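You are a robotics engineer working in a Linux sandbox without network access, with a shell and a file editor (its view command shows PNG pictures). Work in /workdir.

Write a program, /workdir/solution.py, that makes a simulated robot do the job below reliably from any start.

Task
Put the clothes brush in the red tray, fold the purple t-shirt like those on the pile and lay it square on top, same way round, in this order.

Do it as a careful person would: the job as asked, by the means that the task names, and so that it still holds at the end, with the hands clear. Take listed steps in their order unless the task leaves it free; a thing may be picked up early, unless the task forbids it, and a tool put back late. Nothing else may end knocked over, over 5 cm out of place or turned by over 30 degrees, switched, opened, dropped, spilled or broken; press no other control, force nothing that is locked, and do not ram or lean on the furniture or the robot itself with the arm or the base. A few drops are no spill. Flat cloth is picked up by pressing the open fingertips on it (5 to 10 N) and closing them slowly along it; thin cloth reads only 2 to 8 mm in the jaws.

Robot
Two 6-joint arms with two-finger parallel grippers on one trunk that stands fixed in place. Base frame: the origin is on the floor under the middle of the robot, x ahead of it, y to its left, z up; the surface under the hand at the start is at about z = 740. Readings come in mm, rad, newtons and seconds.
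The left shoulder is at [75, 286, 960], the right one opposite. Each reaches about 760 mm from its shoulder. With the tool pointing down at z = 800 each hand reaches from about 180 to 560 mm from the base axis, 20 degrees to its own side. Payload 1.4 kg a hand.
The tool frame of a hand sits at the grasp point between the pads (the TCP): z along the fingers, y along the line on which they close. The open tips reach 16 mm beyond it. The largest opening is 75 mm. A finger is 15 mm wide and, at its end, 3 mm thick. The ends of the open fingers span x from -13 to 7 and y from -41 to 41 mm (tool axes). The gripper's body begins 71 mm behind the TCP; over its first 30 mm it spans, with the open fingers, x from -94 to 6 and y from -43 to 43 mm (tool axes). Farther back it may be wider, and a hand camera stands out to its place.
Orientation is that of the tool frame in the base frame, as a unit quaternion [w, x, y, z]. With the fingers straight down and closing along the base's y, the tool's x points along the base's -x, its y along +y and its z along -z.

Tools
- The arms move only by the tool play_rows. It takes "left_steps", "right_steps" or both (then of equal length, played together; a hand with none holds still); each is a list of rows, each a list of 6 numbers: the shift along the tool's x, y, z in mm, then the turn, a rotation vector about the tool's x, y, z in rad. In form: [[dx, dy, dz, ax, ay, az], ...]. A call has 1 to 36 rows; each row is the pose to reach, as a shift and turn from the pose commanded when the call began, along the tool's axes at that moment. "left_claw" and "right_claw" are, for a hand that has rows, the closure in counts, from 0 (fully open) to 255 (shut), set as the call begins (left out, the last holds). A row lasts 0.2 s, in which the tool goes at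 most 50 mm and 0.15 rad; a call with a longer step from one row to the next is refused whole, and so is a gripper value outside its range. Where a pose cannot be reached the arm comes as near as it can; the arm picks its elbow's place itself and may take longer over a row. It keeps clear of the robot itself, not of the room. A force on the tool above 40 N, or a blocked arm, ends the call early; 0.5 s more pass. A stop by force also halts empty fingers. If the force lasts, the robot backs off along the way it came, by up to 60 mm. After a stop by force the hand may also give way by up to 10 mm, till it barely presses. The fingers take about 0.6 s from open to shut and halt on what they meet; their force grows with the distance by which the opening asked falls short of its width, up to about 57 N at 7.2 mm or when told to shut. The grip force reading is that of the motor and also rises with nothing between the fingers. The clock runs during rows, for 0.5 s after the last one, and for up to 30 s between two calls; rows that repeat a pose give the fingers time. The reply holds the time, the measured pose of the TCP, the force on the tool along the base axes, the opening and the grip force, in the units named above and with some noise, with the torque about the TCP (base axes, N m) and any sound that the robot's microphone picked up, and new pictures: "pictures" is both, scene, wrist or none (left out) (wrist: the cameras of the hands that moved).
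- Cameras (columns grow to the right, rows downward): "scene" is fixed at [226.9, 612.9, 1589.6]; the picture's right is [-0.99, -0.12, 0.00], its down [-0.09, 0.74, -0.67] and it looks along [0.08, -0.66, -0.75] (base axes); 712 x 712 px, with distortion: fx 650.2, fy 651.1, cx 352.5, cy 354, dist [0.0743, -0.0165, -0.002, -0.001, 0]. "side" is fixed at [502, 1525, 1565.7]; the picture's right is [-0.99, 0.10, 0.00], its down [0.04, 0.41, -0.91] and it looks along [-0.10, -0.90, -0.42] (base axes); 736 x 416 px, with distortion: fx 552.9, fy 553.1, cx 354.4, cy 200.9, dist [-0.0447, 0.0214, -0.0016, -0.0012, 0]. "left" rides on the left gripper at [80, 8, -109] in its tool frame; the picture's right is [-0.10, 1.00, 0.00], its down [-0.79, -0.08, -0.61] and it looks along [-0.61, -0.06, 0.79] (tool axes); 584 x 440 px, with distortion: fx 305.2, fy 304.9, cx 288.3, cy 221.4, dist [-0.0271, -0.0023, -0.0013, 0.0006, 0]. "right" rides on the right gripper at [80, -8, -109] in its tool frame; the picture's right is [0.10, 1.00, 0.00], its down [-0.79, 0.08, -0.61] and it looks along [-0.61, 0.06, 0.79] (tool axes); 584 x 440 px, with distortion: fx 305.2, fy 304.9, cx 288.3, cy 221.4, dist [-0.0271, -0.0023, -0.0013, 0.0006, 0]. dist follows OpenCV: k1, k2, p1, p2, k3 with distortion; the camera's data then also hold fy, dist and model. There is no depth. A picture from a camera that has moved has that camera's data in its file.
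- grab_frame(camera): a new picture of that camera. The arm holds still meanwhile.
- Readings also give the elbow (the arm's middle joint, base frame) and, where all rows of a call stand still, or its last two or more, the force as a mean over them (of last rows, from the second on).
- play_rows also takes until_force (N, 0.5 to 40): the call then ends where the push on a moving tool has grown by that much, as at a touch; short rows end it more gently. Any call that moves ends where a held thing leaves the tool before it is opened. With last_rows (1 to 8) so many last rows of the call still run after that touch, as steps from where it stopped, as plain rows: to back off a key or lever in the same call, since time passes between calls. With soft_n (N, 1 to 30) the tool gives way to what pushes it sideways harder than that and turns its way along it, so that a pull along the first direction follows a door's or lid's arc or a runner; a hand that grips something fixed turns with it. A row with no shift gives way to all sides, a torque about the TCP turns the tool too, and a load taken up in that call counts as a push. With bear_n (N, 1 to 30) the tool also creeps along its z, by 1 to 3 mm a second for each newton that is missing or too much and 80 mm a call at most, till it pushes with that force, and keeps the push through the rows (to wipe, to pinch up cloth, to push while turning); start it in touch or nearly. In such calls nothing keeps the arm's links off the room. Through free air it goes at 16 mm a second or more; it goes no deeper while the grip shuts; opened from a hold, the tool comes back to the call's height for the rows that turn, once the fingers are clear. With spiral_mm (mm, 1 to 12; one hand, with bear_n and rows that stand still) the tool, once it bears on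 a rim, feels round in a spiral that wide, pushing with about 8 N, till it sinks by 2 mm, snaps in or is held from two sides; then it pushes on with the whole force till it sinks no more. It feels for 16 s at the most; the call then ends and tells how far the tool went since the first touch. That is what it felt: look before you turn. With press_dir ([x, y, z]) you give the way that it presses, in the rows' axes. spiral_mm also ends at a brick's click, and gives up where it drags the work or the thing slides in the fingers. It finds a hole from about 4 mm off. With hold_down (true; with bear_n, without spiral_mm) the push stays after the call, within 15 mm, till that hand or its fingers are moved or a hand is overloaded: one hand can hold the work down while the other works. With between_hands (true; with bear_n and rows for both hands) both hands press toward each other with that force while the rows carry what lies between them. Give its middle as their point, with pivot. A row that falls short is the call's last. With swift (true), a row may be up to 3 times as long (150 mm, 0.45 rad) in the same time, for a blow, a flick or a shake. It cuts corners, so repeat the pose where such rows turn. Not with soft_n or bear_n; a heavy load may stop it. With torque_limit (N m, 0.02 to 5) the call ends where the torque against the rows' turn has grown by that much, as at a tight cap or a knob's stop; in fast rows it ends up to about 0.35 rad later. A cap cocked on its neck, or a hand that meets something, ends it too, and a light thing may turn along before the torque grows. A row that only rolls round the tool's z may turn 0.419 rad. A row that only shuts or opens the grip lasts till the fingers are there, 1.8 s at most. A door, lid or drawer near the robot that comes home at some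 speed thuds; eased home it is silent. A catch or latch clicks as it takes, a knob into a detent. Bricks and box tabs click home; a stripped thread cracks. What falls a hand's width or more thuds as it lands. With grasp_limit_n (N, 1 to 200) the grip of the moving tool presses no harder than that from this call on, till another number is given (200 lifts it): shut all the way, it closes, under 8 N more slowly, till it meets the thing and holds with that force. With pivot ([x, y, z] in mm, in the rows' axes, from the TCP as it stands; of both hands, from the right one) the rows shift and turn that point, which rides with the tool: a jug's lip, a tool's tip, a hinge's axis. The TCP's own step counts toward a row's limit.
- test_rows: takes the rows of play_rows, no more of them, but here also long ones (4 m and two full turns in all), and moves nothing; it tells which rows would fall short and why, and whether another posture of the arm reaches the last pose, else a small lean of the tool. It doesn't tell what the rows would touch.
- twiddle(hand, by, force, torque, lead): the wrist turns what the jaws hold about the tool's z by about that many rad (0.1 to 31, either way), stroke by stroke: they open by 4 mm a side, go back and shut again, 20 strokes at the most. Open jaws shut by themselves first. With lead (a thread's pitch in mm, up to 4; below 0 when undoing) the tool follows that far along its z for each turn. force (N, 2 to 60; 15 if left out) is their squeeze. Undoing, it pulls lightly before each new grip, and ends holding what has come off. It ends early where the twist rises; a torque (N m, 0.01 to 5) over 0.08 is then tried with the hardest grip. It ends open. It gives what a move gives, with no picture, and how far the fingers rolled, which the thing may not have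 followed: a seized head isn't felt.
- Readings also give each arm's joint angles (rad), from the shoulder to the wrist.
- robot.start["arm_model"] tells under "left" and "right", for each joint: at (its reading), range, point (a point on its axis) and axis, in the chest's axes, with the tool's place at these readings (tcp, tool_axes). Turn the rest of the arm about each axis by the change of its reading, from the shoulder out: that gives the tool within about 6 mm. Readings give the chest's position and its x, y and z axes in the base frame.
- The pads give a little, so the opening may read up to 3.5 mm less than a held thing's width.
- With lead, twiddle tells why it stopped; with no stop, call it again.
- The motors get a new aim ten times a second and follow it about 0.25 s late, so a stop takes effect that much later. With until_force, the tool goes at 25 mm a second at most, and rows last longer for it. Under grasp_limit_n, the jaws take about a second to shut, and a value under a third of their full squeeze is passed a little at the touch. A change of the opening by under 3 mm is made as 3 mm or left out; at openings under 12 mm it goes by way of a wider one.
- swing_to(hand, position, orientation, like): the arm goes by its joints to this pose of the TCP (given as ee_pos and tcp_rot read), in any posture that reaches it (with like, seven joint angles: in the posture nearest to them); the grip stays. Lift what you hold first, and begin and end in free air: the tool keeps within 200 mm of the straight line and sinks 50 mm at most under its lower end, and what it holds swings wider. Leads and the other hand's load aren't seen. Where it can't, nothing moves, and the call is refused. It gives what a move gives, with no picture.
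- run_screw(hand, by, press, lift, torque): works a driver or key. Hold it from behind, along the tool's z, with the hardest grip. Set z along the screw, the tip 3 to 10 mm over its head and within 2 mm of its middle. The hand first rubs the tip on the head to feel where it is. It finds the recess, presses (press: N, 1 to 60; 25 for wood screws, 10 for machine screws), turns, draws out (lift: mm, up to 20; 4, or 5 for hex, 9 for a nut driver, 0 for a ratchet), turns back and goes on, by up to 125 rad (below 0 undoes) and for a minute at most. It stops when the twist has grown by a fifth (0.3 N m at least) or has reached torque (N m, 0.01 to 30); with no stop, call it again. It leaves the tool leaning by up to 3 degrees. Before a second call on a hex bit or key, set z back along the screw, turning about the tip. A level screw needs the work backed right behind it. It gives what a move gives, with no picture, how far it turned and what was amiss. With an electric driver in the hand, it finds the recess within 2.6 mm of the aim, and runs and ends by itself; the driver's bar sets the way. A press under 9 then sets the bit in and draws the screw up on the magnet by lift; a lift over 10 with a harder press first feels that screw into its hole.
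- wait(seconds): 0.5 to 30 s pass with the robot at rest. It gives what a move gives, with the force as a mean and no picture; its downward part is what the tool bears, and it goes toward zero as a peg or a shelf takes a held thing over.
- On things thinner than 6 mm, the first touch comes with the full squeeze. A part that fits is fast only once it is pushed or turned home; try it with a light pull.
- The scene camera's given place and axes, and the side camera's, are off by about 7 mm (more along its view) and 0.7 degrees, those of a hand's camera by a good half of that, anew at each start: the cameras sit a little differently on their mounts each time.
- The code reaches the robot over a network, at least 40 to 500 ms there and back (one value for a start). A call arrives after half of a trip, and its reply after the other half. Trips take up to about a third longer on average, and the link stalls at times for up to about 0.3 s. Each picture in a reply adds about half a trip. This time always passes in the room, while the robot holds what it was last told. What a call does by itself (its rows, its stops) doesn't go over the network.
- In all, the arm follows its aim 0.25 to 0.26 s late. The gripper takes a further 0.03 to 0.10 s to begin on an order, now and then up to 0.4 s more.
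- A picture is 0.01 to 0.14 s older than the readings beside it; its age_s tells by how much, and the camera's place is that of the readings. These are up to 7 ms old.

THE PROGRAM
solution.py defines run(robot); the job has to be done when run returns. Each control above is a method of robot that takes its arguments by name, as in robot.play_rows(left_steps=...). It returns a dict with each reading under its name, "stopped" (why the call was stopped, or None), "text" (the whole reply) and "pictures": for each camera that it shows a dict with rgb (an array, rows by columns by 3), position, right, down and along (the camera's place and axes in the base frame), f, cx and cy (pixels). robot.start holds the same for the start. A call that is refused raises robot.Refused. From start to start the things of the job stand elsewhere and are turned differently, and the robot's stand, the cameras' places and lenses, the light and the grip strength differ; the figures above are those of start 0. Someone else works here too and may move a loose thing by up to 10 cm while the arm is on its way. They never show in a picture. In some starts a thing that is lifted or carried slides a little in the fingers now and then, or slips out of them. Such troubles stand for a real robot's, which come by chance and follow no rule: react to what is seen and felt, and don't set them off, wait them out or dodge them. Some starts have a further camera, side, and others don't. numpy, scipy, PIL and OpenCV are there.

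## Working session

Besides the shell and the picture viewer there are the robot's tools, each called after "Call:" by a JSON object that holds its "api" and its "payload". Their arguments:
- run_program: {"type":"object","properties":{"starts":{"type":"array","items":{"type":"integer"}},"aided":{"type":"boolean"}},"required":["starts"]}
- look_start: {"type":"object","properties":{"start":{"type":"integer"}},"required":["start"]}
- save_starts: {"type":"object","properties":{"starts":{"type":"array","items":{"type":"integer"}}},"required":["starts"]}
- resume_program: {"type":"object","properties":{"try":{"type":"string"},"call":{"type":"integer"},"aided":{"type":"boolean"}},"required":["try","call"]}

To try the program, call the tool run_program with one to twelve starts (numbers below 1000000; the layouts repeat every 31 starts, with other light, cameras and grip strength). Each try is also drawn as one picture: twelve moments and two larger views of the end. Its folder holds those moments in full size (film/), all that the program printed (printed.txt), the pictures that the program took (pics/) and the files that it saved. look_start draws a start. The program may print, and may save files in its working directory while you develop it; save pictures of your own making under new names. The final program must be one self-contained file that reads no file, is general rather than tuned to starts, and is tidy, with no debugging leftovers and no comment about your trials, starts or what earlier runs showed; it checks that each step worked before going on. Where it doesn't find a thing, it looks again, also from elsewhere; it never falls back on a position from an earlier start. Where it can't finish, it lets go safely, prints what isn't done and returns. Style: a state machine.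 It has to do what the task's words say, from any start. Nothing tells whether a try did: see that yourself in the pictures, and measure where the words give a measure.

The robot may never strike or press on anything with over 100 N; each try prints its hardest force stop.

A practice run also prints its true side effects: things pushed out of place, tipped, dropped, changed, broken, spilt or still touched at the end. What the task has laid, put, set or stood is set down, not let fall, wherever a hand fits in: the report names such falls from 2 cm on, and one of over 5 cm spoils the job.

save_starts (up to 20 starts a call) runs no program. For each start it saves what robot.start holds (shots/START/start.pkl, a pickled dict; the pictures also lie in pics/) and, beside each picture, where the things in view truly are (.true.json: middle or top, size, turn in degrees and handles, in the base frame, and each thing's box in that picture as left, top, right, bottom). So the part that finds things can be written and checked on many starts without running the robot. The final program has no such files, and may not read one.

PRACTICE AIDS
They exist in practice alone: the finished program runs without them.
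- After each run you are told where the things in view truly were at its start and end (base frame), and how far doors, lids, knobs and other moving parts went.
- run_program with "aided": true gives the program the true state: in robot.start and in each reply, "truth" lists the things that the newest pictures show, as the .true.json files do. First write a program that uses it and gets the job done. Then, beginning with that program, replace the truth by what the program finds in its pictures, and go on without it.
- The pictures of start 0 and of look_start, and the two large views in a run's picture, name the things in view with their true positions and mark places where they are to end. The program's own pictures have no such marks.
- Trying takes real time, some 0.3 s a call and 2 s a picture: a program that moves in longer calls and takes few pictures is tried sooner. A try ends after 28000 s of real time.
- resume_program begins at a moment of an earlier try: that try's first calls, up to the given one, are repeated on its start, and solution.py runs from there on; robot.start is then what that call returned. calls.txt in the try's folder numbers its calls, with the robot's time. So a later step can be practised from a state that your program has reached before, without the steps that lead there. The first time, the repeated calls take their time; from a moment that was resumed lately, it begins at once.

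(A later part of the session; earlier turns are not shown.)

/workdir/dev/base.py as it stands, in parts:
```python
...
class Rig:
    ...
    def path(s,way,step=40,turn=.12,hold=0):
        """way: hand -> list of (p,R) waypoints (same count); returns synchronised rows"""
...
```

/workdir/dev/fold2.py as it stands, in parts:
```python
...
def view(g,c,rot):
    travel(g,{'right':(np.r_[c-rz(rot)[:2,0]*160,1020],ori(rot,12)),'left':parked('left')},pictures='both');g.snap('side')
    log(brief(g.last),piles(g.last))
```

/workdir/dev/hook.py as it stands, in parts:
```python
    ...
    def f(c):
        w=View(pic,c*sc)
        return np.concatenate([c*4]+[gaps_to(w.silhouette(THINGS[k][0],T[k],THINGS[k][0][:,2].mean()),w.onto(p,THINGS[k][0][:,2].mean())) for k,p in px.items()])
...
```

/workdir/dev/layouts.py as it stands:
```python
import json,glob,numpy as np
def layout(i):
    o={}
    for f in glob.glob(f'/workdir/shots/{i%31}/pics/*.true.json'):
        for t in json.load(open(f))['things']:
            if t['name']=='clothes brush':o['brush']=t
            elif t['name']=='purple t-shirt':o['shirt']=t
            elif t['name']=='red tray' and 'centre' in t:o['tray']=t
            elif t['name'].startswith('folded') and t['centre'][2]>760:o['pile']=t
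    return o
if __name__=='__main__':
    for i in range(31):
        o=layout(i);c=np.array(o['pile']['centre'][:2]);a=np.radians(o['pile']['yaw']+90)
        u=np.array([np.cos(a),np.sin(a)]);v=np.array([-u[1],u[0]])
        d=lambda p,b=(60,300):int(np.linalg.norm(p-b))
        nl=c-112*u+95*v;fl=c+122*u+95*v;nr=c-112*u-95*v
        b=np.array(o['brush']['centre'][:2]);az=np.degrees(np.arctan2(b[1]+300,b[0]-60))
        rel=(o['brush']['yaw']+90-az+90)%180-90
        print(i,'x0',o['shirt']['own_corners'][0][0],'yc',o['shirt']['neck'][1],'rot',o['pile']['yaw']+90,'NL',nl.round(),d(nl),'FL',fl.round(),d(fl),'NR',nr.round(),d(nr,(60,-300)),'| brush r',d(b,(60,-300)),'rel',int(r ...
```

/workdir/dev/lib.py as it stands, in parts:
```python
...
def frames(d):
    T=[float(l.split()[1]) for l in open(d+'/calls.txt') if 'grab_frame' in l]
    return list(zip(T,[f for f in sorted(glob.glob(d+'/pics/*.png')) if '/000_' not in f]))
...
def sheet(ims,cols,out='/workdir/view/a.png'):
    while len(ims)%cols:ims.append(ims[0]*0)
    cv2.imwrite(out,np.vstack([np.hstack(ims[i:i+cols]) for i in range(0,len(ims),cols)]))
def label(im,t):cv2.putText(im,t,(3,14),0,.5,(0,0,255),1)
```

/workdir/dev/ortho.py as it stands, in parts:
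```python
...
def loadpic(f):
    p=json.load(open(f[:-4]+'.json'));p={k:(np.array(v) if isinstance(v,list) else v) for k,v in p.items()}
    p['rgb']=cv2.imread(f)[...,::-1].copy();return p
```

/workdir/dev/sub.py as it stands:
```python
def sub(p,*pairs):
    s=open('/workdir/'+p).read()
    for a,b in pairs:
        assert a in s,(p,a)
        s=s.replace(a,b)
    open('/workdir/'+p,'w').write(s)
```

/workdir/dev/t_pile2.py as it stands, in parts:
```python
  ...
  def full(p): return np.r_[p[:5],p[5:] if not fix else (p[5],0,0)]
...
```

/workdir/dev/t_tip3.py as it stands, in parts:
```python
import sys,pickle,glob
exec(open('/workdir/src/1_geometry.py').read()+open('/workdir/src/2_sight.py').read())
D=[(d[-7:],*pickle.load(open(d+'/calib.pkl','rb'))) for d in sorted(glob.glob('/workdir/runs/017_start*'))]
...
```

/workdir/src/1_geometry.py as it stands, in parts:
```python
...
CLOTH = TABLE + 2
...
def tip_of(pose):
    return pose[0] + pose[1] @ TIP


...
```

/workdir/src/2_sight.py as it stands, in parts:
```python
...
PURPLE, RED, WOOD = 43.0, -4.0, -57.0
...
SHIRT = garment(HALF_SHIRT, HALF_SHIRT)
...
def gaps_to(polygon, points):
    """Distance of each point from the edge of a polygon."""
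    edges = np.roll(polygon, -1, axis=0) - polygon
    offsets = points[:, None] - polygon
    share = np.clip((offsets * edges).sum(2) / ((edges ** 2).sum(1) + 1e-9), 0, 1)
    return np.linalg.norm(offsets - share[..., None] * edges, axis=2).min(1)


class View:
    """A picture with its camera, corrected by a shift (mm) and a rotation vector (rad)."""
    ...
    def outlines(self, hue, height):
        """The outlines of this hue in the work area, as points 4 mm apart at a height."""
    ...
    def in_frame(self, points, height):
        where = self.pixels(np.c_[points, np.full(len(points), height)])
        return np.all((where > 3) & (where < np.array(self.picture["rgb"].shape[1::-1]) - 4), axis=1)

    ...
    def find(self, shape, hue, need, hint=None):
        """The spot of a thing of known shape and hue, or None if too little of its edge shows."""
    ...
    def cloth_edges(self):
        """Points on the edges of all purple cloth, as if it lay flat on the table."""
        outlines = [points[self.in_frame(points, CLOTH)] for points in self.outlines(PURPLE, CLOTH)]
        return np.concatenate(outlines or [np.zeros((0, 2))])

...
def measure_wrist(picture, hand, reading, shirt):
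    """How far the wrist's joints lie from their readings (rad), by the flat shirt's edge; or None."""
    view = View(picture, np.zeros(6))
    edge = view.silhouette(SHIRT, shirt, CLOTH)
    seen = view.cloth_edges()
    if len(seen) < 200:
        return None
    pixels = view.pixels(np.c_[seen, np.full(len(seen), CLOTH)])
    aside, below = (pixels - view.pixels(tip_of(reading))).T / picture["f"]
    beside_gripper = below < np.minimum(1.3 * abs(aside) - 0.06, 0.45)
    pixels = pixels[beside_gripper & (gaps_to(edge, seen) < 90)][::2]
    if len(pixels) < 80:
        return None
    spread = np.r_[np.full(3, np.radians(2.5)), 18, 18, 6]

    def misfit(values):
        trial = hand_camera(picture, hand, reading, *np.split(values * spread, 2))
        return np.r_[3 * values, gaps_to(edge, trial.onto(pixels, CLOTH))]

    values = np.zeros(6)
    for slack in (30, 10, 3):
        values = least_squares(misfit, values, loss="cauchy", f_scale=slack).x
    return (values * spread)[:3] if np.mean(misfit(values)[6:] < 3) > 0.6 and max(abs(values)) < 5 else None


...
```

```bash
cd /workdir; cat dev/hook.py; echo -----; cat dev/exp029.py; echo -----; cat dev/fake.py; echo ----; cat dev/t_wr5.py; echo ----; cat dev/t_err5.py; echo; cat dev/build.sh; ls dev
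```

```text
# development hooks: logging and truth
import sys,os,time,pickle,json,traceback
sys.path.insert(0,'/workdir/dev')
from layouts import layout
np.set_printoptions(precision=1,suppress=True,linewidth=200)
_f=open('log.txt','w',buffering=1)
def log(*a): print(*a,file=_f)
def startno(): return int(os.getcwd().split('start')[-1].split('_')[0])
def truths(i):
    o=layout(i);s=o['shirt']['neck']
    return dict(shirt=np.array([s[0]-484,s[1],0]),**{k:np.array([*o[k]['centre'][:2],o[k]['yaw']+90]) for k in ('pile','tray','brush')})
_play=Arms.play;_n=[0]
def _logged(self,way,claw=None,**k):
    t=time.time();fr=sys._getframe(1);who=[]
    while fr and len(who)<6:
        if fr.f_code.co_name not in('<genexpr>','run','_logged'):who.append(fr.f_code.co_name)
        fr=fr.f_back
    try: return _play(self,way,claw,**k)
    finally:
        r=self.reply;_n[0]+=1
        log(f'[{_n[0]}] {"<".join(who[:4])} rows={len(next(iter(way.values())))} t={r["t"]} real={time.time()-t:.0f} stop={r["stopped"]}')
        for h in way:
            p,R=self.pose(h)
            log('   ',h,'tip',tip_of((p,R)),'off',-self.miss(h),'lag',self.lag[h],'rot',np.degrees(Rotation.from_matrix(R@self.aim[h][1].T).as_rotvec()),'F',r[h+'_contact_force'],'w',self.opening(h),r[h+'_grasp_force'])
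        for l in r['text'].split('\n'):
            if not l.startswith(('t:','left_','right_','chest')) and l.strip() and 'joints allow' not in l and 'stops so far' not in l: log('    >',l)
Arms.play=_logged
THINGS={'brush':(BRUSH,WOOD),'tray':(TRAY,RED),'shirt':(SHIRT,PURPLE),'pile':(PILE,PURPLE)}
NAMES=dict(brush=BRUSH,tray=TRAY,pile=PILE,shirt=SHIRT,strip=STRIP,stack=STACK,onceL=ONE_SIDE_FOLDED[1],onceR=ONE_SIDE_FOLDED[-1])
_find=View.find
def _lfind(self,shape,hue,need,hint=None):
    self.share=0;s=_find(self,shape,hue,need,hint);log('find',[k for k,v in NAMES.items() if v is shape],s,round(self.share,2));return s
View.find=_lfind
_match=View.match
def _lmatch(self,*a):
    r=_match(self,*a);self.share=max(getattr(self,'share',0),r[1]);return r
View.match=_lmatch
def truefit(pic,T,names=('shirt','tray','brush')):
    v=View(pic,np.zeros(6));px={}
    for k in names:
        sh,hue=THINGS[k];h=sh[:,2].mean();sp=_find(v,sh,hue,.3)
        if sp is None or apart(sp,T[k])>45:continue
        o=np.concatenate(v.outlines(hue,h));o=o[gaps_to(v.silhouette(sh,sp,h),o)<7]
        px[k]=v.pixels(np.c_[o,np.full(len(o),h)])
    sc=np.r_[7,7,7,[np.radians(.5)]*3]
    def f(c):
        w=View(pic,c*sc)
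        return np.concatenate([c*4]+[gaps_to(w.silhouette(THINGS[k][0],T[k],THINGS[k][0][:,2].mean()),w.onto(p,THINGS[k][0][:,2].mean())) for k,p in px.items()])
    return least_squares(f,np.zeros(6),loss='soft_l1',f_scale=3).x*sc

def _wrap(cls,name,after=None):
    f=getattr(cls,name)
    def g(self,*a,**k):
        if cls is Job and not a:log('STATE',name,self.arms.reply['t'],'cpu %.1f'%time.process_time())
        try:r=f(self,*a,**k)
        except Trouble as e:
            if cls is Job and not a:log('TROUBLE',name,e)
            raise
        if after:after(self,a,r)
        return r
    g.__name__=name;setattr(cls,name,g)
def _truth(self,a=None,r=None):
    for t in getattr(self,'last_truth',[]):
        if 'shirt' in t['name'] and 'neck' in t:log('   truth shirt',{k:t[k] for k in ('own_corners','corners','neck','top_z')})
        elif 'centre' in t:log('   truth',t['name'],t['centre'],t['yaw']+90,t.get('tilt'))
def _glance(self):
    r=self.robot.grab_frame(camera='scene');self.last_truth=r.get('truth',[]);return View(r['pictures']['scene'],self.correction)
Job.glance=_glance
for _s in [k for k,v in vars(Job).items() if callable(v) and v.__code__.co_argcount==1 and k not in('__init__','glance','other_views','run','look','check_unmoved','set_down','open_hands','rise') and not k.startswith('check_cloth')]:_wrap(Job,_s)
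_look=Job.look
def _llook(self,*n):
    try:_look(self,*n)
    finally:_truth(self)
Job.look=_llook
_cal=Job.calibrate
def calibrate(s):
    r=_cal(s);log('calib',s.correction[:3],np.degrees(s.correction[3:]),s.arms.offset,{h:np.degrees(e) for h,e in s.arms.wrist_error.items()});return r
Job.calibrate=calibrate
_wrap(Job,'centred_on_brush',lambda s,a,r:log('centred',a[0],r[0]-a[1][0]))
_wrap(View,'overhang',lambda s,a,r:log('overhang',r))
_wrap(Job,'touch',lambda s,a,r:log('touch',a,r[0],r[1][2]))
_wrap(Job,'has_moved',lambda s,a,r:log('has_moved',a[1:],r))
_wrap(View,'measure_strip',lambda s,a,r:log('measure',r))
def closeups(job,spot):
    job.arms.travel({'right':[(np.r_[at(spot,-52),982],facing(spot[2],-5))]},hold=1,claw=OPEN)
    job.last_truth=job.robot.grab_frame(camera='right').get('truth',[]);_truth(job)
    if 'side' in job.robot.start['pictures']:job.robot.grab_frame(camera='side')
    job.arms.park()
-----
def closeups(job,spot):
    A=job.arms
    for back,z,lean in ((95,1040,8),(70,1030,8),(50,1020,8),(30,1000,5)):
        P=(np.r_[at(spot,-back),z],facing(spot[2],lean))
        if leeway('right',P)>3:break
    A.travel({'right':[P]},hold=1,claw=OPEN)
    r=job.robot.grab_frame(camera='right');job.last_truth=r.get('truth',[]);_truth(job)
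    pic=r['pictures']['right'];pose=A.pose('right');rot=wrist_axes('right',pose)@A.wrist_error['right']
    c=np.r_[A.offset['right']+np.cross(rot,pic['position']-pose[0]),rot]
    pickle.dump(dict(pic=pic,c=c,spot=spot,truth=job.last_truth),open('top%d.pkl'%len(glob.glob('top*.pkl')),'wb'))
    if 'side' in job.robot.start['pictures']:job.robot.grab_frame(camera='side')
    A.park()
import glob
def setv(v):
    G=globals();G.update(v)
    h,s=HEM_PINCH[1]+10,SHOULDER_PINCH[1]+6
    G['STRIP_WIDTH']=h+s
    G['HALF_STRIP']=[(0,h),(470,s)]+HALF_SHIRT[-4:]
    G['ONE_SIDE_FOLDED']={1: garment(HALF_STRIP, HALF_SHIRT), -1: garment(HALF_SHIRT, HALF_STRIP)}
    G['STRIP']=garment(HALF_STRIP, HALF_STRIP)
    NAMES.update(strip=STRIP,onceL=ONE_SIDE_FOLDED[1],onceR=ONE_SIDE_FOLDED[-1])
def run(robot):
    n=startno();V=STARTS.index(n) if n in STARTS else 0
    v=VARIANTS[V%len(VARIANTS)]
    setv(v);log('variant',v,truths(n));j=Job(robot)
    fo=j.fold_onto_pile;cc=j.check_cloth_held;busy=[]
    def fold_onto_pile():
        busy.append(1);r=fo();busy.clear();j.arms.park();closeups(j,j.spot['pile']);return r if RETURN else None
    def check():
        if busy:
            busy.append(1)
            if len(busy)==3:
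                j.glance();_truth(j)
                if 'side' in robot.start['pictures']:robot.grab_frame(camera='side')
        cc()
    def find_brush():
        j.look('pile');return j.find_flat_shirt
    mv=j.arms.move
    def move(way,**k):
        if sys._getframe(1).f_code.co_name!='fold_side':return mv(way,**k)
        n=len(way['left'])
        for a,b in ([(0,n)] if k.get('hold') else [(0,n)]):
            r=mv({h:p[a:b] for h,p in way.items()},**k);j.glance();_truth(j)
        return r
    if TRACE:j.arms.move=move
    j.fold_onto_pile=fold_onto_pile;j.check_cloth_held=check;j.find_brush=find_brush
    j.run();print('t',j.arms.reply['t'])
TRACE=1;RETURN=1
VARIANTS=[{},dict(SLEEVE_TRACK=((75,95),(200,188),(100,72),(30,11),(0,2)))]
STARTS=list(range(2074,2086))
-----
"""fake.py [layouts]: run solution.py against a kinematic stand-in; reports low leeway, guard hits and crashes"""
import sys,os,pickle,traceback,numpy as np
from scipy.spatial.transform import Rotation as Rot
sys.path.insert(0,'/workdir/dev')
from layouts import layout
class Refused(Exception):pass
class Fake:
    Refused=Refused
    def __init__(s,i,M):
        s.M=M;s.start=pickle.load(open(f'/workdir/shots/{i%31}/start.pkl','rb'));s.t=0;s.notes=[]
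        s.p={h:(np.array(s.start[h+'_ee_pos']),Rot.from_quat(np.roll(s.start[h+'_tcp_rot'],-1)).as_matrix()) for h in('left','right')}
        s.w={h:75 for h in s.p};o=layout(i);n=o['shirt']['neck'];s.held=None;s.pin=0
        s.T=dict(shirt=np.array([n[0]-484,n[1],0.]),**{k:np.array([*o[k]['centre'][:2],o[k]['yaw']+90.]) for k in ('pile','tray','brush')})
    def reply(s):
        r=dict(s.start);r['t']=round(s.t,1);r['text']='';r['stopped']=None
        for h,(p,R) in s.p.items():
            q=p.copy();q[2]+=max(0,742-(p+16*R[:,2])[2])
            r[h+'_ee_pos']=q;r[h+'_tcp_rot']=np.roll(Rot.from_matrix(R).as_quat(),1);r[h+'_gripper_width']=s.w[h]
        return r
    def grab_frame(s,camera): s.t+=.5;return {**s.reply(),'pictures':{camera:s.start['pictures'].get(camera,s.start['pictures']['scene'])}}
    def test_rows(s,**k): return {'text':'every row is in reach'}
    def wait(s,seconds): s.t+=seconds;return s.reply()
    def swing_to(s,hand,position,orientation,like=None):
        s.p[hand]=(np.array(position),Rot.from_quat(np.roll(orientation,-1)).as_matrix());s.t+=1;return s.reply()
    def play_rows(s,**k):
        import json;json.dumps(k)
        fr=sys._getframe(1);who=[]
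        while fr:
            if fr.f_code.co_name not in('<genexpr>','g','_llook','run','_logged','play','move','travel','shift','<module>'):who.append(f'{fr.f_code.co_name}')
            fr=fr.f_back
        who.append('run')
        for h in s.p:
            if h+'_steps' not in k:continue
            rows=k[h+'_steps'];assert 1<=len(rows)<=36;p0,R0=s.p[h];prev=s.p[h];low=(99,);guard=(99,)
            for r in rows:
                q=(p0+R0@r[:3],R0@Rot.from_rotvec(r[3:]).as_matrix())
                assert np.linalg.norm(q[0]-prev[0])<=50 and Rot.from_matrix(prev[1].T@q[1]).magnitude()<=.15,'step'
                prev=q;low=min(low,(round(s.M['leeway'](h,q),1),*q[0].round()))
                c=q[0]+q[1]@[80,0,-109];guard=min(guard,(round(np.linalg.norm(np.maximum(0,[c[0]-160,c[2]-840,abs(c[1])-420]))),*c.round()))
            if low[0]<2.5:s.notes.append(f'{who[0]} {h} leeway {[float(v) for v in low]}')
            if guard[0]<24:s.notes.append(f'{who[0]} {h} guard {[float(v) for v in guard]}')
            s.p[h]=prev;c=k.get(h+'_claw')
            if s.held and s.held[0]==h:
                d=prev[0]+prev[1]@s.held[1];y=prev[1][:,1];s.T['brush']=np.array([d[0],d[1],np.degrees(np.arctan2(y[1],y[0]))+90])
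            if c is not None:
                assert 0<=c<=255;s.w[h]=75-c*75/255
                if s.held and s.held[0]==h and c<255:s.held=None
                if c==255 and len(rows)==1 and prev[0][2]<780:
                    s.w[h]=6
                    if np.hypot(*(prev[0][:2]-s.T['brush'][:2]))<50:s.w[h]=43;s.held=(h,prev[1].T@(np.r_[s.T['brush'][:2],prev[0][2]]-prev[0]))
            if 'turn_brush' in who and prev[0][2]<790 and abs(prev[0][2]-p0[2])<1:
                b=s.T['brush'];o=s.M['azimuth']('right',b);a=s.M['nearest_axis'](b[2],o+15);b[2]=a-38*np.sign(a-o);b[:2]+=(prev[0]-p0)[:2]*.4
            if 'draw_shirt' in who:s.T['shirt'][0]=188
            if 'push_pile' not in who and not all(s.M['hand_clear']((q[0]+[0,0,max(0,745-(q[0]+16*q[1][:,2])[2])],q[1]),s.T['pile']) for q in [(p0+R0@r[:3],R0@Rot.from_rotvec(r[3:]).as_matrix()) for r in rows]):s.notes.append(f'{who[0]} {h} not clear {(prev[0]+prev[1]@[80,0,-109]).round()} pile {s.T["pile"].round()}')
            for r in rows:
                q=(p0+R0@r[:3],R0@Rot.from_rotvec(r[3:]).as_matrix());c=q[0]+q[1]@[80,0,-109];c[2]+=max(0,745-(q[0]+16*q[1][:,2])[2])
                if c[2]<768+28 and np.all(abs(s.M['local'](s.T['tray'],c))<(95+20,55+20)):s.notes.append(f'{who[0]} {h} camera at tray')
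        s.t+=.2*len(rows)+.8;return s.reply()
for i in map(int,sys.argv[1:] or range(31)):
    d=f'/tmp/fake/x_start{i}';os.makedirs(d,exist_ok=True);os.chdir(d)
    M={'__name__':'sol'};exec(compile(open('/workdir/solution.py').read(),'solution.py','exec'),M);r=Fake(i,M)
    init=M['Job'].__init__
    def init2(self,robot,init=init):init(self,robot);r.job=self
    M['Job'].__init__=init2
    def find(self,shape,hue,need,hint=None,M=M,r=r):
        self.share=1
        for k in ('brush','tray','shirt'):
            if shape is M[k.upper()]:return r.T[k].copy()
        if shape is M['PILE'] and hint is None:return r.T['pile'].copy()
        if shape is M['PILE'] or shape is M['STACK']:r.T['pile']=hint.copy()
        return hint.copy()
    V=M['View'];V.find=find;M['truefit']=lambda*a:np.zeros(6)
    V.find_fingertips=lambda self,pose:self.pixels(M['tip_of'](pose));V.shows_shift=lambda*a:False;V.overhang=lambda*a:0
    V.measure_strip=lambda self,strip:(strip,194.);V.turn_about=lambda*a:np.radians([2.,-2,3])
    if 'fake_setup' in M:M['fake_setup'](r)
    print(i,end=' ')
    try:M['run'](r)
    except Exception:traceback.print_exc()
    for n in dict.fromkeys(r.notes):print('     ',n)
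----
import sys,pickle,warnings,time;sys.path.insert(0,'/workdir/dev');warnings.simplefilter('ignore')
from lib import *
np.set_printoptions(precision=1)
WR=pickle.load(open('/workdir/view/wr.pkl','rb'));D=[];t0=time.time()
for r in [r for r in WR if '/023' not in r['d'] and '/024' not in r['d']]:
    d=r['d'];F=[f for t,f in frames(d)];pic=loadpic([f for f in F if f.endswith('scene.png')][0])
    spot=View(pic,np.zeros(6)).find(SHIRT,PURPLE,.35)
    for h in HANDS:
        if h not in r or r[h]['k']<=90 or d.endswith('2045'):continue
        p=loadpic([f for f in F if f.endswith(h+'.png')][0]);x=measure_wrist(p,h,r[h]['pose'],spot)
        if x is None or np.abs(np.degrees(x-r[h]['w'])).max()>1.3:print(d,h,x if x is None else np.degrees(x),np.degrees(r[h]['w']),r[h]['k'])
        else:D.append(np.degrees(x-r[h]['w']))
np.set_printoptions(precision=2);print(len(D),np.mean(D,0),np.std(D,0),time.time()-t0)
----
"""the new calibration, offline, on recorded starts"""
import sys,pickle,warnings;sys.path.insert(0,'/workdir/dev');warnings.simplefilter('ignore')
from lib import *
from layouts import layout
np.set_printoptions(precision=2)
data=pickle.load(open('/workdir/view/err.pkl','rb'));R={};add=lambda k,v:R.setdefault(k,[]).append(v)
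for e in data:
    d=e['d'];F=[f for t,f in frames(d)];pic=loadpic([f for f in F if f.endswith('scene.png')][0]);true=View(pic,e['cam'])
    wr=[r for r in pickle.load(open('/workdir/view/wr.pkl','rb')) if r['d']==d][0]
    pics={h:loadpic([f for f in F if f.endswith(h+'.png')][0]) for h in HANDS}
    T=[(o[0],o[2],true.pixels(np.r_[tip_of(o[2])[:2]+o[3][:2],CLOTH+4])) for o in e['obs'] if o[1]=='touch' and np.isfinite(o[3][0])]
    c=np.zeros(6);w={h:np.zeros(3) for h in HANDS};spot=None
    for it in range(int(sys.argv[1])):
        spot=View(pic,c).find(SHIRT,PURPLE,.35,spot)
        for h in HANDS:
            x=measure_wrist(pics[h],h,wr[h]['pose'],spot)
            if x is None:print(d,h,it,'none')
            else:w[h]=x
        c,off=reconcile([(h,pic,px,tip_of(P)+tip_error(h,P,w[h])) for h,P,px in T])
        if it==0:w0=dict(w)
    if d.endswith('2045'):continue
    old=correction(open(d+'/log.txt').read())
    for n,p in dict(hem=(200,20,742),neck=(650,20,742),pile=(365,-222,770),brush=(650,-400,770)).items():
        px=true.pixels(np.array(p,float))
        add('new '+n,View(pic,c).onto(px,p[2])[0]-p[:2]);add('old '+n,View(pic,old).onto(px,p[2])[0]-p[:2])
    for h in HANDS:
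        add('dw '+h,np.degrees(w[h]-w0[h]));add('off '+h,off[h])
        t=np.mean([o[3][2]-tip_error(h,o[2],w[h])[2] for o in e['obs'] if o[0]==h and o[1]=='touch'])
        for o in e['obs']:
            if o[0]==h and o[1]!='touch':z=o[3][2]-tip_error(h,o[2],w[h])[2];add(o[1]+' '+h,np.array([z,z-.5*t,z-t,t]))
for k,v in sorted(R.items()):print(k,np.mean(v,0),np.std(v,0),np.abs(v).max(0))

#!/bin/bash
# build.sh [experiment]: solution.py from src, with the development hooks if an experiment is named
cd /workdir; cat src/[0-9]_*.py > solution.py
[ -n "$1" ] && cat dev/hook.py dev/$1.py >> solution.py
python3 -m py_compile solution.py && wc -l solution.py
__pycache__
at.py
base.py
build.sh
clean_025.py
closeup.py
counter
creases.py
crop.py
dry.py
exp010.py
exp015.py
exp017.py
exp018.py
exp021.py
exp022.py
exp023.py
exp027.py
exp028.py
exp029.py
fake.py
fold.py
fold2.py
hang.py
hook.py
kin.py
last.sh
layouts.py
lib.py
logs.sh
mont.py
om.py
ortho.py
pileview.py
pk.sh
score.py
see.py
sides.py
src_029
stages.py
strips.py
sub.py
summ.py
t_bias.py
t_brush.py
t_cal.py
t_cal2.py
t_col.py
t_err.py
t_err2.py
t_err3.py
t_err4.py
t_err5.py
t_find.py
t_frame.py
t_hand.py
t_ik.py
t_once.py
t_once2.py
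t_once3.py
t_park.py
t_pile.py
t_pile2.py
t_probe.py
t_probe2.py
t_probe3.py
t_reach.py
t_ret.py
t_sc.py
t_slide.py
t_strip.py
t_tip.py
t_tip2.py
t_tip3.py
t_wr.py
t_wr2.py
t_wr3.py
t_wr5.py
tab.py
top.py
tops.py
trace.py
trace2.py
zoom.py
```

```bash
cd /workdir; cat dev/lib.py; cat dev/sub.py; cat dev/tops.py; cat dev/closeup.py; cat dev/strips.py; cat dev/t_sc.py
```

```text
"""helpers for offline checks on the pictures of a run"""
import sys,re,glob,ast,os;sys.path.insert(0,'/workdir/dev')
from ortho import *
exec(''.join(open(f).read() for f in sorted(glob.glob('/workdir/src/[0-9]_*.py'))))
np.set_printoptions(precision=1,suppress=True,linewidth=200)
def dirs(*runs):return [d for r in runs for d in sorted(glob.glob(f'/workdir/runs/{r}_start*'))]
def correction(L):
    m=re.search(r'calib \[(.*?)\] \[(.*?)\]',L);return np.r_[np.array(m[1].split(),float),np.radians(np.array(m[2].split(),float))]
def frames(d):
    T=[float(l.split()[1]) for l in open(d+'/calls.txt') if 'grab_frame' in l]
    return list(zip(T,[f for f in sorted(glob.glob(d+'/pics/*.png')) if '/000_' not in f]))
def looks(d,state):
    """for each visit of a state: the view of its first scene picture, the truth then, and the log from there"""
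    L=open(d+'/log.txt').read();F=frames(d);out=[]
    for m in re.finditer(r'STATE %s ([\d.]+)'%state,L):
        f=[f for t,f in F if t>=float(m[1]) and f.endswith('scene.png')]
        T=re.search(r'truth shirt (\{.*\})',L[m.end():])
        if f:out.append((View(loadpic(f[0]),correction(L)),ast.literal_eval(T[1]) if T else None,L[m.end():],f[0]))
    return out
def flat(view,x0,x1,y0,y1,s,z=742):
    X,Y=np.meshgrid(np.arange(x1,x0,-1/s),np.arange(y1,y0,-1/s),indexing='ij')
    im=view.sample(view.picture['rgb'],np.stack([X,Y,np.full_like(X,z)],-1))[...,::-1].astype(np.float32)
    im=(np.clip(im/np.percentile(im,90)*.85,0,1)**.75*255).astype(np.uint8).copy()
    return im,lambda p:np.round((np.array([y1,x1])-np.asarray(p)[...,1::-1])*s).astype(np.int32)
def sheet(ims,cols,out='/workdir/view/a.png'):
    while len(ims)%cols:ims.append(ims[0]*0)
    cv2.imwrite(out,np.vstack([np.hstack(ims[i:i+cols]) for i in range(0,len(ims),cols)]))
def label(im,t):cv2.putText(im,t,(3,14),0,.5,(0,0,255),1)
def sub(p,*pairs):
    s=open('/workdir/'+p).read()
    for a,b in pairs:
        assert a in s,(p,a)
        s=s.replace(a,b)
    open('/workdir/'+p,'w').write(s)
"""tops.py RUN [n]: the close-ups of the stack, seen from straight above in the pile's frame"""
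import sys,pickle;sys.path.insert(0,'/workdir/dev')
from lib import *
ims=[];S=1.15;k=int(sys.argv[2]) if len(sys.argv)>2 else 0
for d in dirs(sys.argv[1]):
    fs=sorted(glob.glob(d+'/top*.pkl'))
    if not fs:continue
    o=pickle.load(open(fs[k],'rb'));v=View(o['pic'],o['c']);T=o['truth']
    sl=[t for t in T if 'folded' in t['name'] and 'centre' in t];sh=[t for t in T if 'neck' in t]
    top=[t for t in sl if t['centre'][2]>765]
    spot=np.r_[top[0]['centre'][:2],top[0]['yaw']+90] if top else o['spot']
    U,V=np.meshgrid(np.arange(170,-170,-1/S),np.arange(165,-165,-1/S),indexing='ij')
    P=spot[:2]+np.stack([U,V],-1)@turn('z',spot[2])[:2,:2].T
    im=v.sample(v.picture['rgb'],np.concatenate([P,np.full(U.shape+(1,),792.)],-1))[...,::-1].astype(np.float32)
    c=im[120:270,120:260];im=(np.clip(im/np.percentile(c,97)*.8,0,1)**.8*255).astype(np.uint8).copy()
    px=lambda u,w:(int(round((165-w)*S)),int(round((170-u)*S)))
    cv2.rectangle(im,px(122,107.5),px(-122,-107.5),(0,255,0),1)
    if sh:
        n=local(spot,np.array(sh[0]['neck']));cv2.circle(im,px(*n),3,(0,255,255),-1)
        for c in sh[0]['own_corners']:cv2.circle(im,px(*local(spot,np.array(c))),2,(0,0,255),-1)
        print(d[-4:],'true' if top else 'est ','neck',n,'middle',local(spot,np.array(sh[0]['centre'])) if 'centre' in sh[0] else list(sh[0]),'corners',local(spot,np.array(sh[0]['corners'])).round().tolist(), 'spot err',o['spot']-spot)
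    label(im,d[-4:]+(' true' if top else ''));ims.append(im)
sheet(ims,4)
def closeups(job,spot):
    A=job.arms
    for back,z,lean in ((95,1040,8),(70,1030,8),(50,1020,8),(30,1000,5)):
        P=(np.r_[at(spot,-back),z],facing(spot[2],lean))
        if leeway('right',P)>3:break
    A.travel({'right':[P]},hold=1,claw=OPEN)
    r=job.robot.grab_frame(camera='right');job.last_truth=r.get('truth',[]);_truth(job)
    pic=r['pictures']['right'];pose=A.pose('right');rot=wrist_axes('right',pose)@A.wrist_error['right']
    c=np.r_[A.offset['right']+np.cross(rot,pic['position']-pose[0]),rot]
    pickle.dump(dict(pic=pic,c=c,spot=spot,truth=job.last_truth),open('top%d.pkl'%len(glob.glob('top*.pkl')),'wb'))
    if 'side' in job.robot.start['pictures']:job.robot.grab_frame(camera='side')
    A.park()
import glob
"""strips.py RUN [state] [visit]: the shirt seen from above at a look, with the truth"""
import sys;sys.path.insert(0,'/workdir/dev')
from lib import *
st=sys.argv[2] if len(sys.argv)>2 else 'find_strip';k=int(sys.argv[3]) if len(sys.argv)>3 else 0
ims=[];w=150 if st=='find_strip' else 330
for d in dirs(sys.argv[1]):
    A=looks(d,st)
    if not A:continue
    v,T,L,f=A[k];y=T['neck'][1]
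    im,px=flat(v,160,720,y-w,y+w,.85 if w==150 else .58,750 if w==150 else 744)
    for c in T['own_corners']:cv2.circle(im,px(c),2,(0,0,255),-1)
    for c in T['corners']:cv2.circle(im,px(c),2,(255,255,0),-1)
    cv2.circle(im,px(T['neck']),2,(0,255,255),-1)
    for s in (-100,100):cv2.line(im,px((160,y+s)),px((720,y+s)),(0,255,0),1)
    m=re.search(r'measure \(array\(\[(.*?)\]\), (?:np.float64\()?([\d.]+)',L)
    label(im,d[-4:]+(' w%.0f c%.0f'%(float(m[2]),float(m[1].split(',')[1])-y) if m else ''));ims.append(im)
sheet(ims,6 if w==150 else 4)
import sys;sys.path.insert(0,'/workdir/dev')
from lib import *
R=[]
for d in dirs(*sys.argv[1:]):
    L=open(d+'/log.txt').read();A=L.split('STATE fold_onto_pile')
    if len(A)<2:continue
    T=ast.literal_eval(re.findall(r'truth shirt (\{.*\})',A[-2])[-1]);P=A[-1].split('STATE')[0]
    tips={};pin=None;hang=None;last=''
    for l in P.split('\n'):
        if l.startswith('['):last=l
        m=re.match(r'\s+(left|right) tip \[(.*?)\].* w ([\d.]+)',l)
        if m:
            tips[m[1]]=np.array(m[2].split(),float);w=float(m[3])
            if 'pinch<fold_onto' in last and w>60 or 'pinch' in last and w>60:pin=dict(tips)
        m=re.match(r'\s+truth shirt (\{.*\})',l)
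        if m and w<25 and hang is None:hang=(dict(tips),ast.literal_eval(m[1]))
    if not hang or not pin:print(d,'skip');continue
    def fr(t):
        c=(t['left']+t['right'])/2;v=t['left']-t['right'];return np.r_[c[:2],bearing(v)-90]
    a=fr(pin);b=fr(hang[0]);C=np.array(T['corners']);C=C[np.argsort(C[:,0])]
    n0=local(a,np.array(T['neck']))[1];n1=local(b,np.array(hang[1]['neck']))[1]
    tilt=(hang[0]['left'][2]-hang[0]['right'][2])/apart(*hang[0].values())
    m=re.findall(r'measure \(array\(\[(.*?)\]\)',A[-2])[-1];sp=np.array(m.split(','),float)
    h0=local(a,C[:2].mean(0))[1];h1=local(b,np.array(hang[1]['own_corners'])[:2].mean(0))[1]
    cal=re.search(r"calib .*?\} (\{.*\})",L)[1];we=[np.array(x.split(','),float) for x in re.findall(r'\[(.*?)\]',cal)]
    print(d[-4:],'pinch head %5.1f (strip %5.1f) | neck table %4.0f (planned %4.0f) hang %4.0f diff %4.0f | tilt*200 %3.0f | hem table %4.0f hang %4.0f'%(a[2],sp[2],n0,local(sp,np.array(T['neck']))[1],n1,n1-n0,tilt*200,h0,h1),we)
    R.append((n0,local(sp,np.array(T['neck']))[1],n1,tilt*200,h0,h1))
R=np.array(R);print(R.mean(0),R.std(0));np.set_printoptions(precision=2);print(np.corrcoef(R.T))
```

```bash
cd /workdir; python3 - <<'E'
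import sys;sys.path.insert(0,'dev')
from sub import sub
sub('src/2_sight.py',("""    seen = view.cloth_edges()
    if len(seen) < 200:
        return None
    pixels = view.pixels(np.c_[seen, np.full(len(seen), CLOTH)])
    aside, below = (pixels - view.pixels(tip_of(reading))).T / picture["f"]
    beside_gripper = below < np.minimum(1.3 * abs(aside) - 0.06, 0.45)
    pixels = pixels[beside_gripper & (gaps_to(edge, seen) < 90)][::2]
""","""    seen = max(view.outlines(PURPLE, CLOTH), key=len, default=None)
    if seen is None:
        return None
    pixels = view.pixels(np.c_[seen, np.full(len(seen), CLOTH)])
    aside, below = (pixels - view.pixels(tip_of(reading))).T / picture["f"]
    beside_gripper = below < np.minimum(1.3 * abs(aside) - 0.08, 0.45)
    pixels = pixels[beside_gripper & view.in_frame(seen, CLOTH) & (gaps_to(edge, seen) < 90)][::2]
"""))
E
python3 dev/t_wr5.py; cat dev/t_wr3.py | head -60
```

```text
/workdir/runs/028_start2071 right [-2.8 -2.6 -2.1] [-2.4 -6.7 -1.3] 117
91 [ 0.1  -0.01 -0.06] [0.14 0.39 0.42] 11.800725936889648
import sys,pickle;sys.path.insert(0,'/workdir/dev')
from lib import *
out=pickle.load(open('/workdir/view/wr.pkl','rb'));np.set_printoptions(precision=2)
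def jac(h,pose,point=None):
    p=pose[0] if point is None else point;A=wrist_axes(h,pose);J=posture(h,pose)[1]
    ax=[UP,A[:,0],A[:,0],A[:,0],A[:,1],A[:,2]];pt=[np.r_[ARM_BASE[h],0],J[1],J[2],J[3],J[4],J[4]]
    return np.array([np.r_[np.cross(a,p-q)*np.pi/180,a] for a,q in zip(ax,pt)]).T
def contacts(d):
    if not os.path.exists(d+'/log.txt'):return []
    L=open(d+'/log.txt').read();m=re.search(r"calib \[.*?\] \[.*?\] (\{.*?\}) ",L)
    if not m:return []
    off=dict(zip(HANDS,[np.array(x.split(','),float) for x in re.findall(r'\[(.*?)\]',m[1])]));res=[];n=0
    for c in re.split(r'\n\[\d+\] ',L):
        who=c.split(' ')[0];T={m[1]:(np.array(m[2].split(),float),np.array(m[3].split(','),float)) for m in re.finditer(r'(left|right) tip \[(.*?)\] off.*F \[(.*?)\] w',c)}
        if who.startswith('move<move<pinch') and len(T)==2 and int(re.search(r'rows=(\d+)',c)[1])<7:
            for h,(t,F) in T.items():
                if 'fold_onto' in who:k='mid';P=across(np.r_[t[0],t[1]-SIDE[h]*55,0],0,55,746)[h]
                elif 'fold_side' in who and t[0]>500:k='far';P=far_pose(h,t,742)
                elif 'fold_side' in who:k='near';P=near_pose(h,t,742)
                else:continue
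                res.append((h,k,P,t[2]-off[h][2]-7*abs(P[1][2,0]),off[h][2],F[2]))
    return res
if __name__=='__main__':
  for h in HANDS:
    R=[r for r in out if h in r and r[h]['k']>90]
    Q=np.array([np.linalg.solve(jac(h,r[h]['pose']),np.r_[r[h]['c'][:3],np.degrees(r[h]['c'][3:])]) for r in R])
    print(h,'mean',Q.mean(0),'sd',Q.std(0));print(np.corrcoef(Q.T))
    for kind in ('near','far','mid'):
        X=[];Y=[]
        for r,q in zip(R,Q):
            for hh,k,P,z,o,F in contacts(r['d']):
                if hh==h and k==kind:X.append(np.r_[np.degrees(r[h]['w']),1,(jac(h,P,tip_of(P))@q)[2],o]);Y.append(z)
        X=np.array(X);Y=np.array(Y);B=np.linalg.lstsq(X[:,:4],Y,rcond=None)[0]
        print('  ',kind,len(Y),'raw mean %.1f sd %.1f'%(Y.mean(),Y.std()),'| with touch offset sd %.1f'%(Y+X[:,5]).std(),'| on wrist',B,'resid %.1f'%(Y-X[:,:4]@B).std(),'| joint model corr %.2f sd %.1f'%(np.corrcoef(Y,X[:,4])[0,1],(Y+X[:,4]).std()))
```

```bash
cd /workdir; cat > dev/t_wr6.py <<'E'
import sys,pickle,warnings,time;sys.path.insert(0,'/workdir/dev');warnings.simplefilter('ignore')
from lib import *
from layouts import layout
WR=pickle.load(open('/workdir/view/wr.pkl','rb'));ims=[]
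for n,h in ((2071,'right'),(2071,'left'),(2075,'right'),(2080,'right')):
    r=[r for r in WR if r['d'].endswith(str(n))][0]
    d=r['d'];F=[f for t,f in frames(d)];pic=loadpic([f for f in F if f.endswith('scene.png')][0])
    spot=View(pic,np.zeros(6)).find(SHIRT,PURPLE,.35);s=layout(n)['shirt']['neck'];print(n,spot,s[0]-484,s[1])
    p=loadpic([f for f in F if f.endswith(h+'.png')][0]);P=r[h]['pose']
    im=p['rgb'][...,::-1].copy();im=(np.clip(im/np.percentile(im,95),0,1)**.7*255).astype(np.uint8)
    v=View(p,np.zeros(6));seen=max(v.outlines(PURPLE,CLOTH),key=len);px=v.pixels(np.c_[seen,np.full(len(seen),CLOTH)])
    aside,below=(px-v.pixels(tip_of(P))).T/p['f'];ok=(below<np.minimum(1.3*abs(aside)-.08,.45))&v.in_frame(seen,CLOTH)
    for q,o in zip(px,ok):cv2.circle(im,tuple(np.round(q).astype(int)),1,(0,255,0) if o else (0,0,255),-1)
    label(im,f'{n} {h}');ims.append(im);print(r[h]['c'][:3],np.degrees(r[h]['c'][3:]),np.degrees(r[h]['w']))
sheet(ims,2)
E
python3 dev/t_wr6.py
```

```text
2071 [177.8 -37.9   0.1] 184.0 -40.0
[ -6.1  23.3 -19.1] [-1.9 -6.9  1.6] [-2.4 -6.7 -1.3]
2071 [177.8 -37.9   0.1] 184.0 -40.0
[-0.4 -3.5 -6.7] [-1.1 -0.  -0.3] [-0.9 -0.5  0.3]
2075 [195.6   0.8   0.3] 184.0 10.0
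[ 2.4  5.9 -6.4] [ 1.9 -0.4  2.4] [-1.3  0.7 -2.5]
2080 [173.1 -55.2  -0.2] 184.0 -40.0
[ 1.4 -1.2  3.7] [-1.8 -1.2 -0.2] [ 0.6 -2.   0.3]
```

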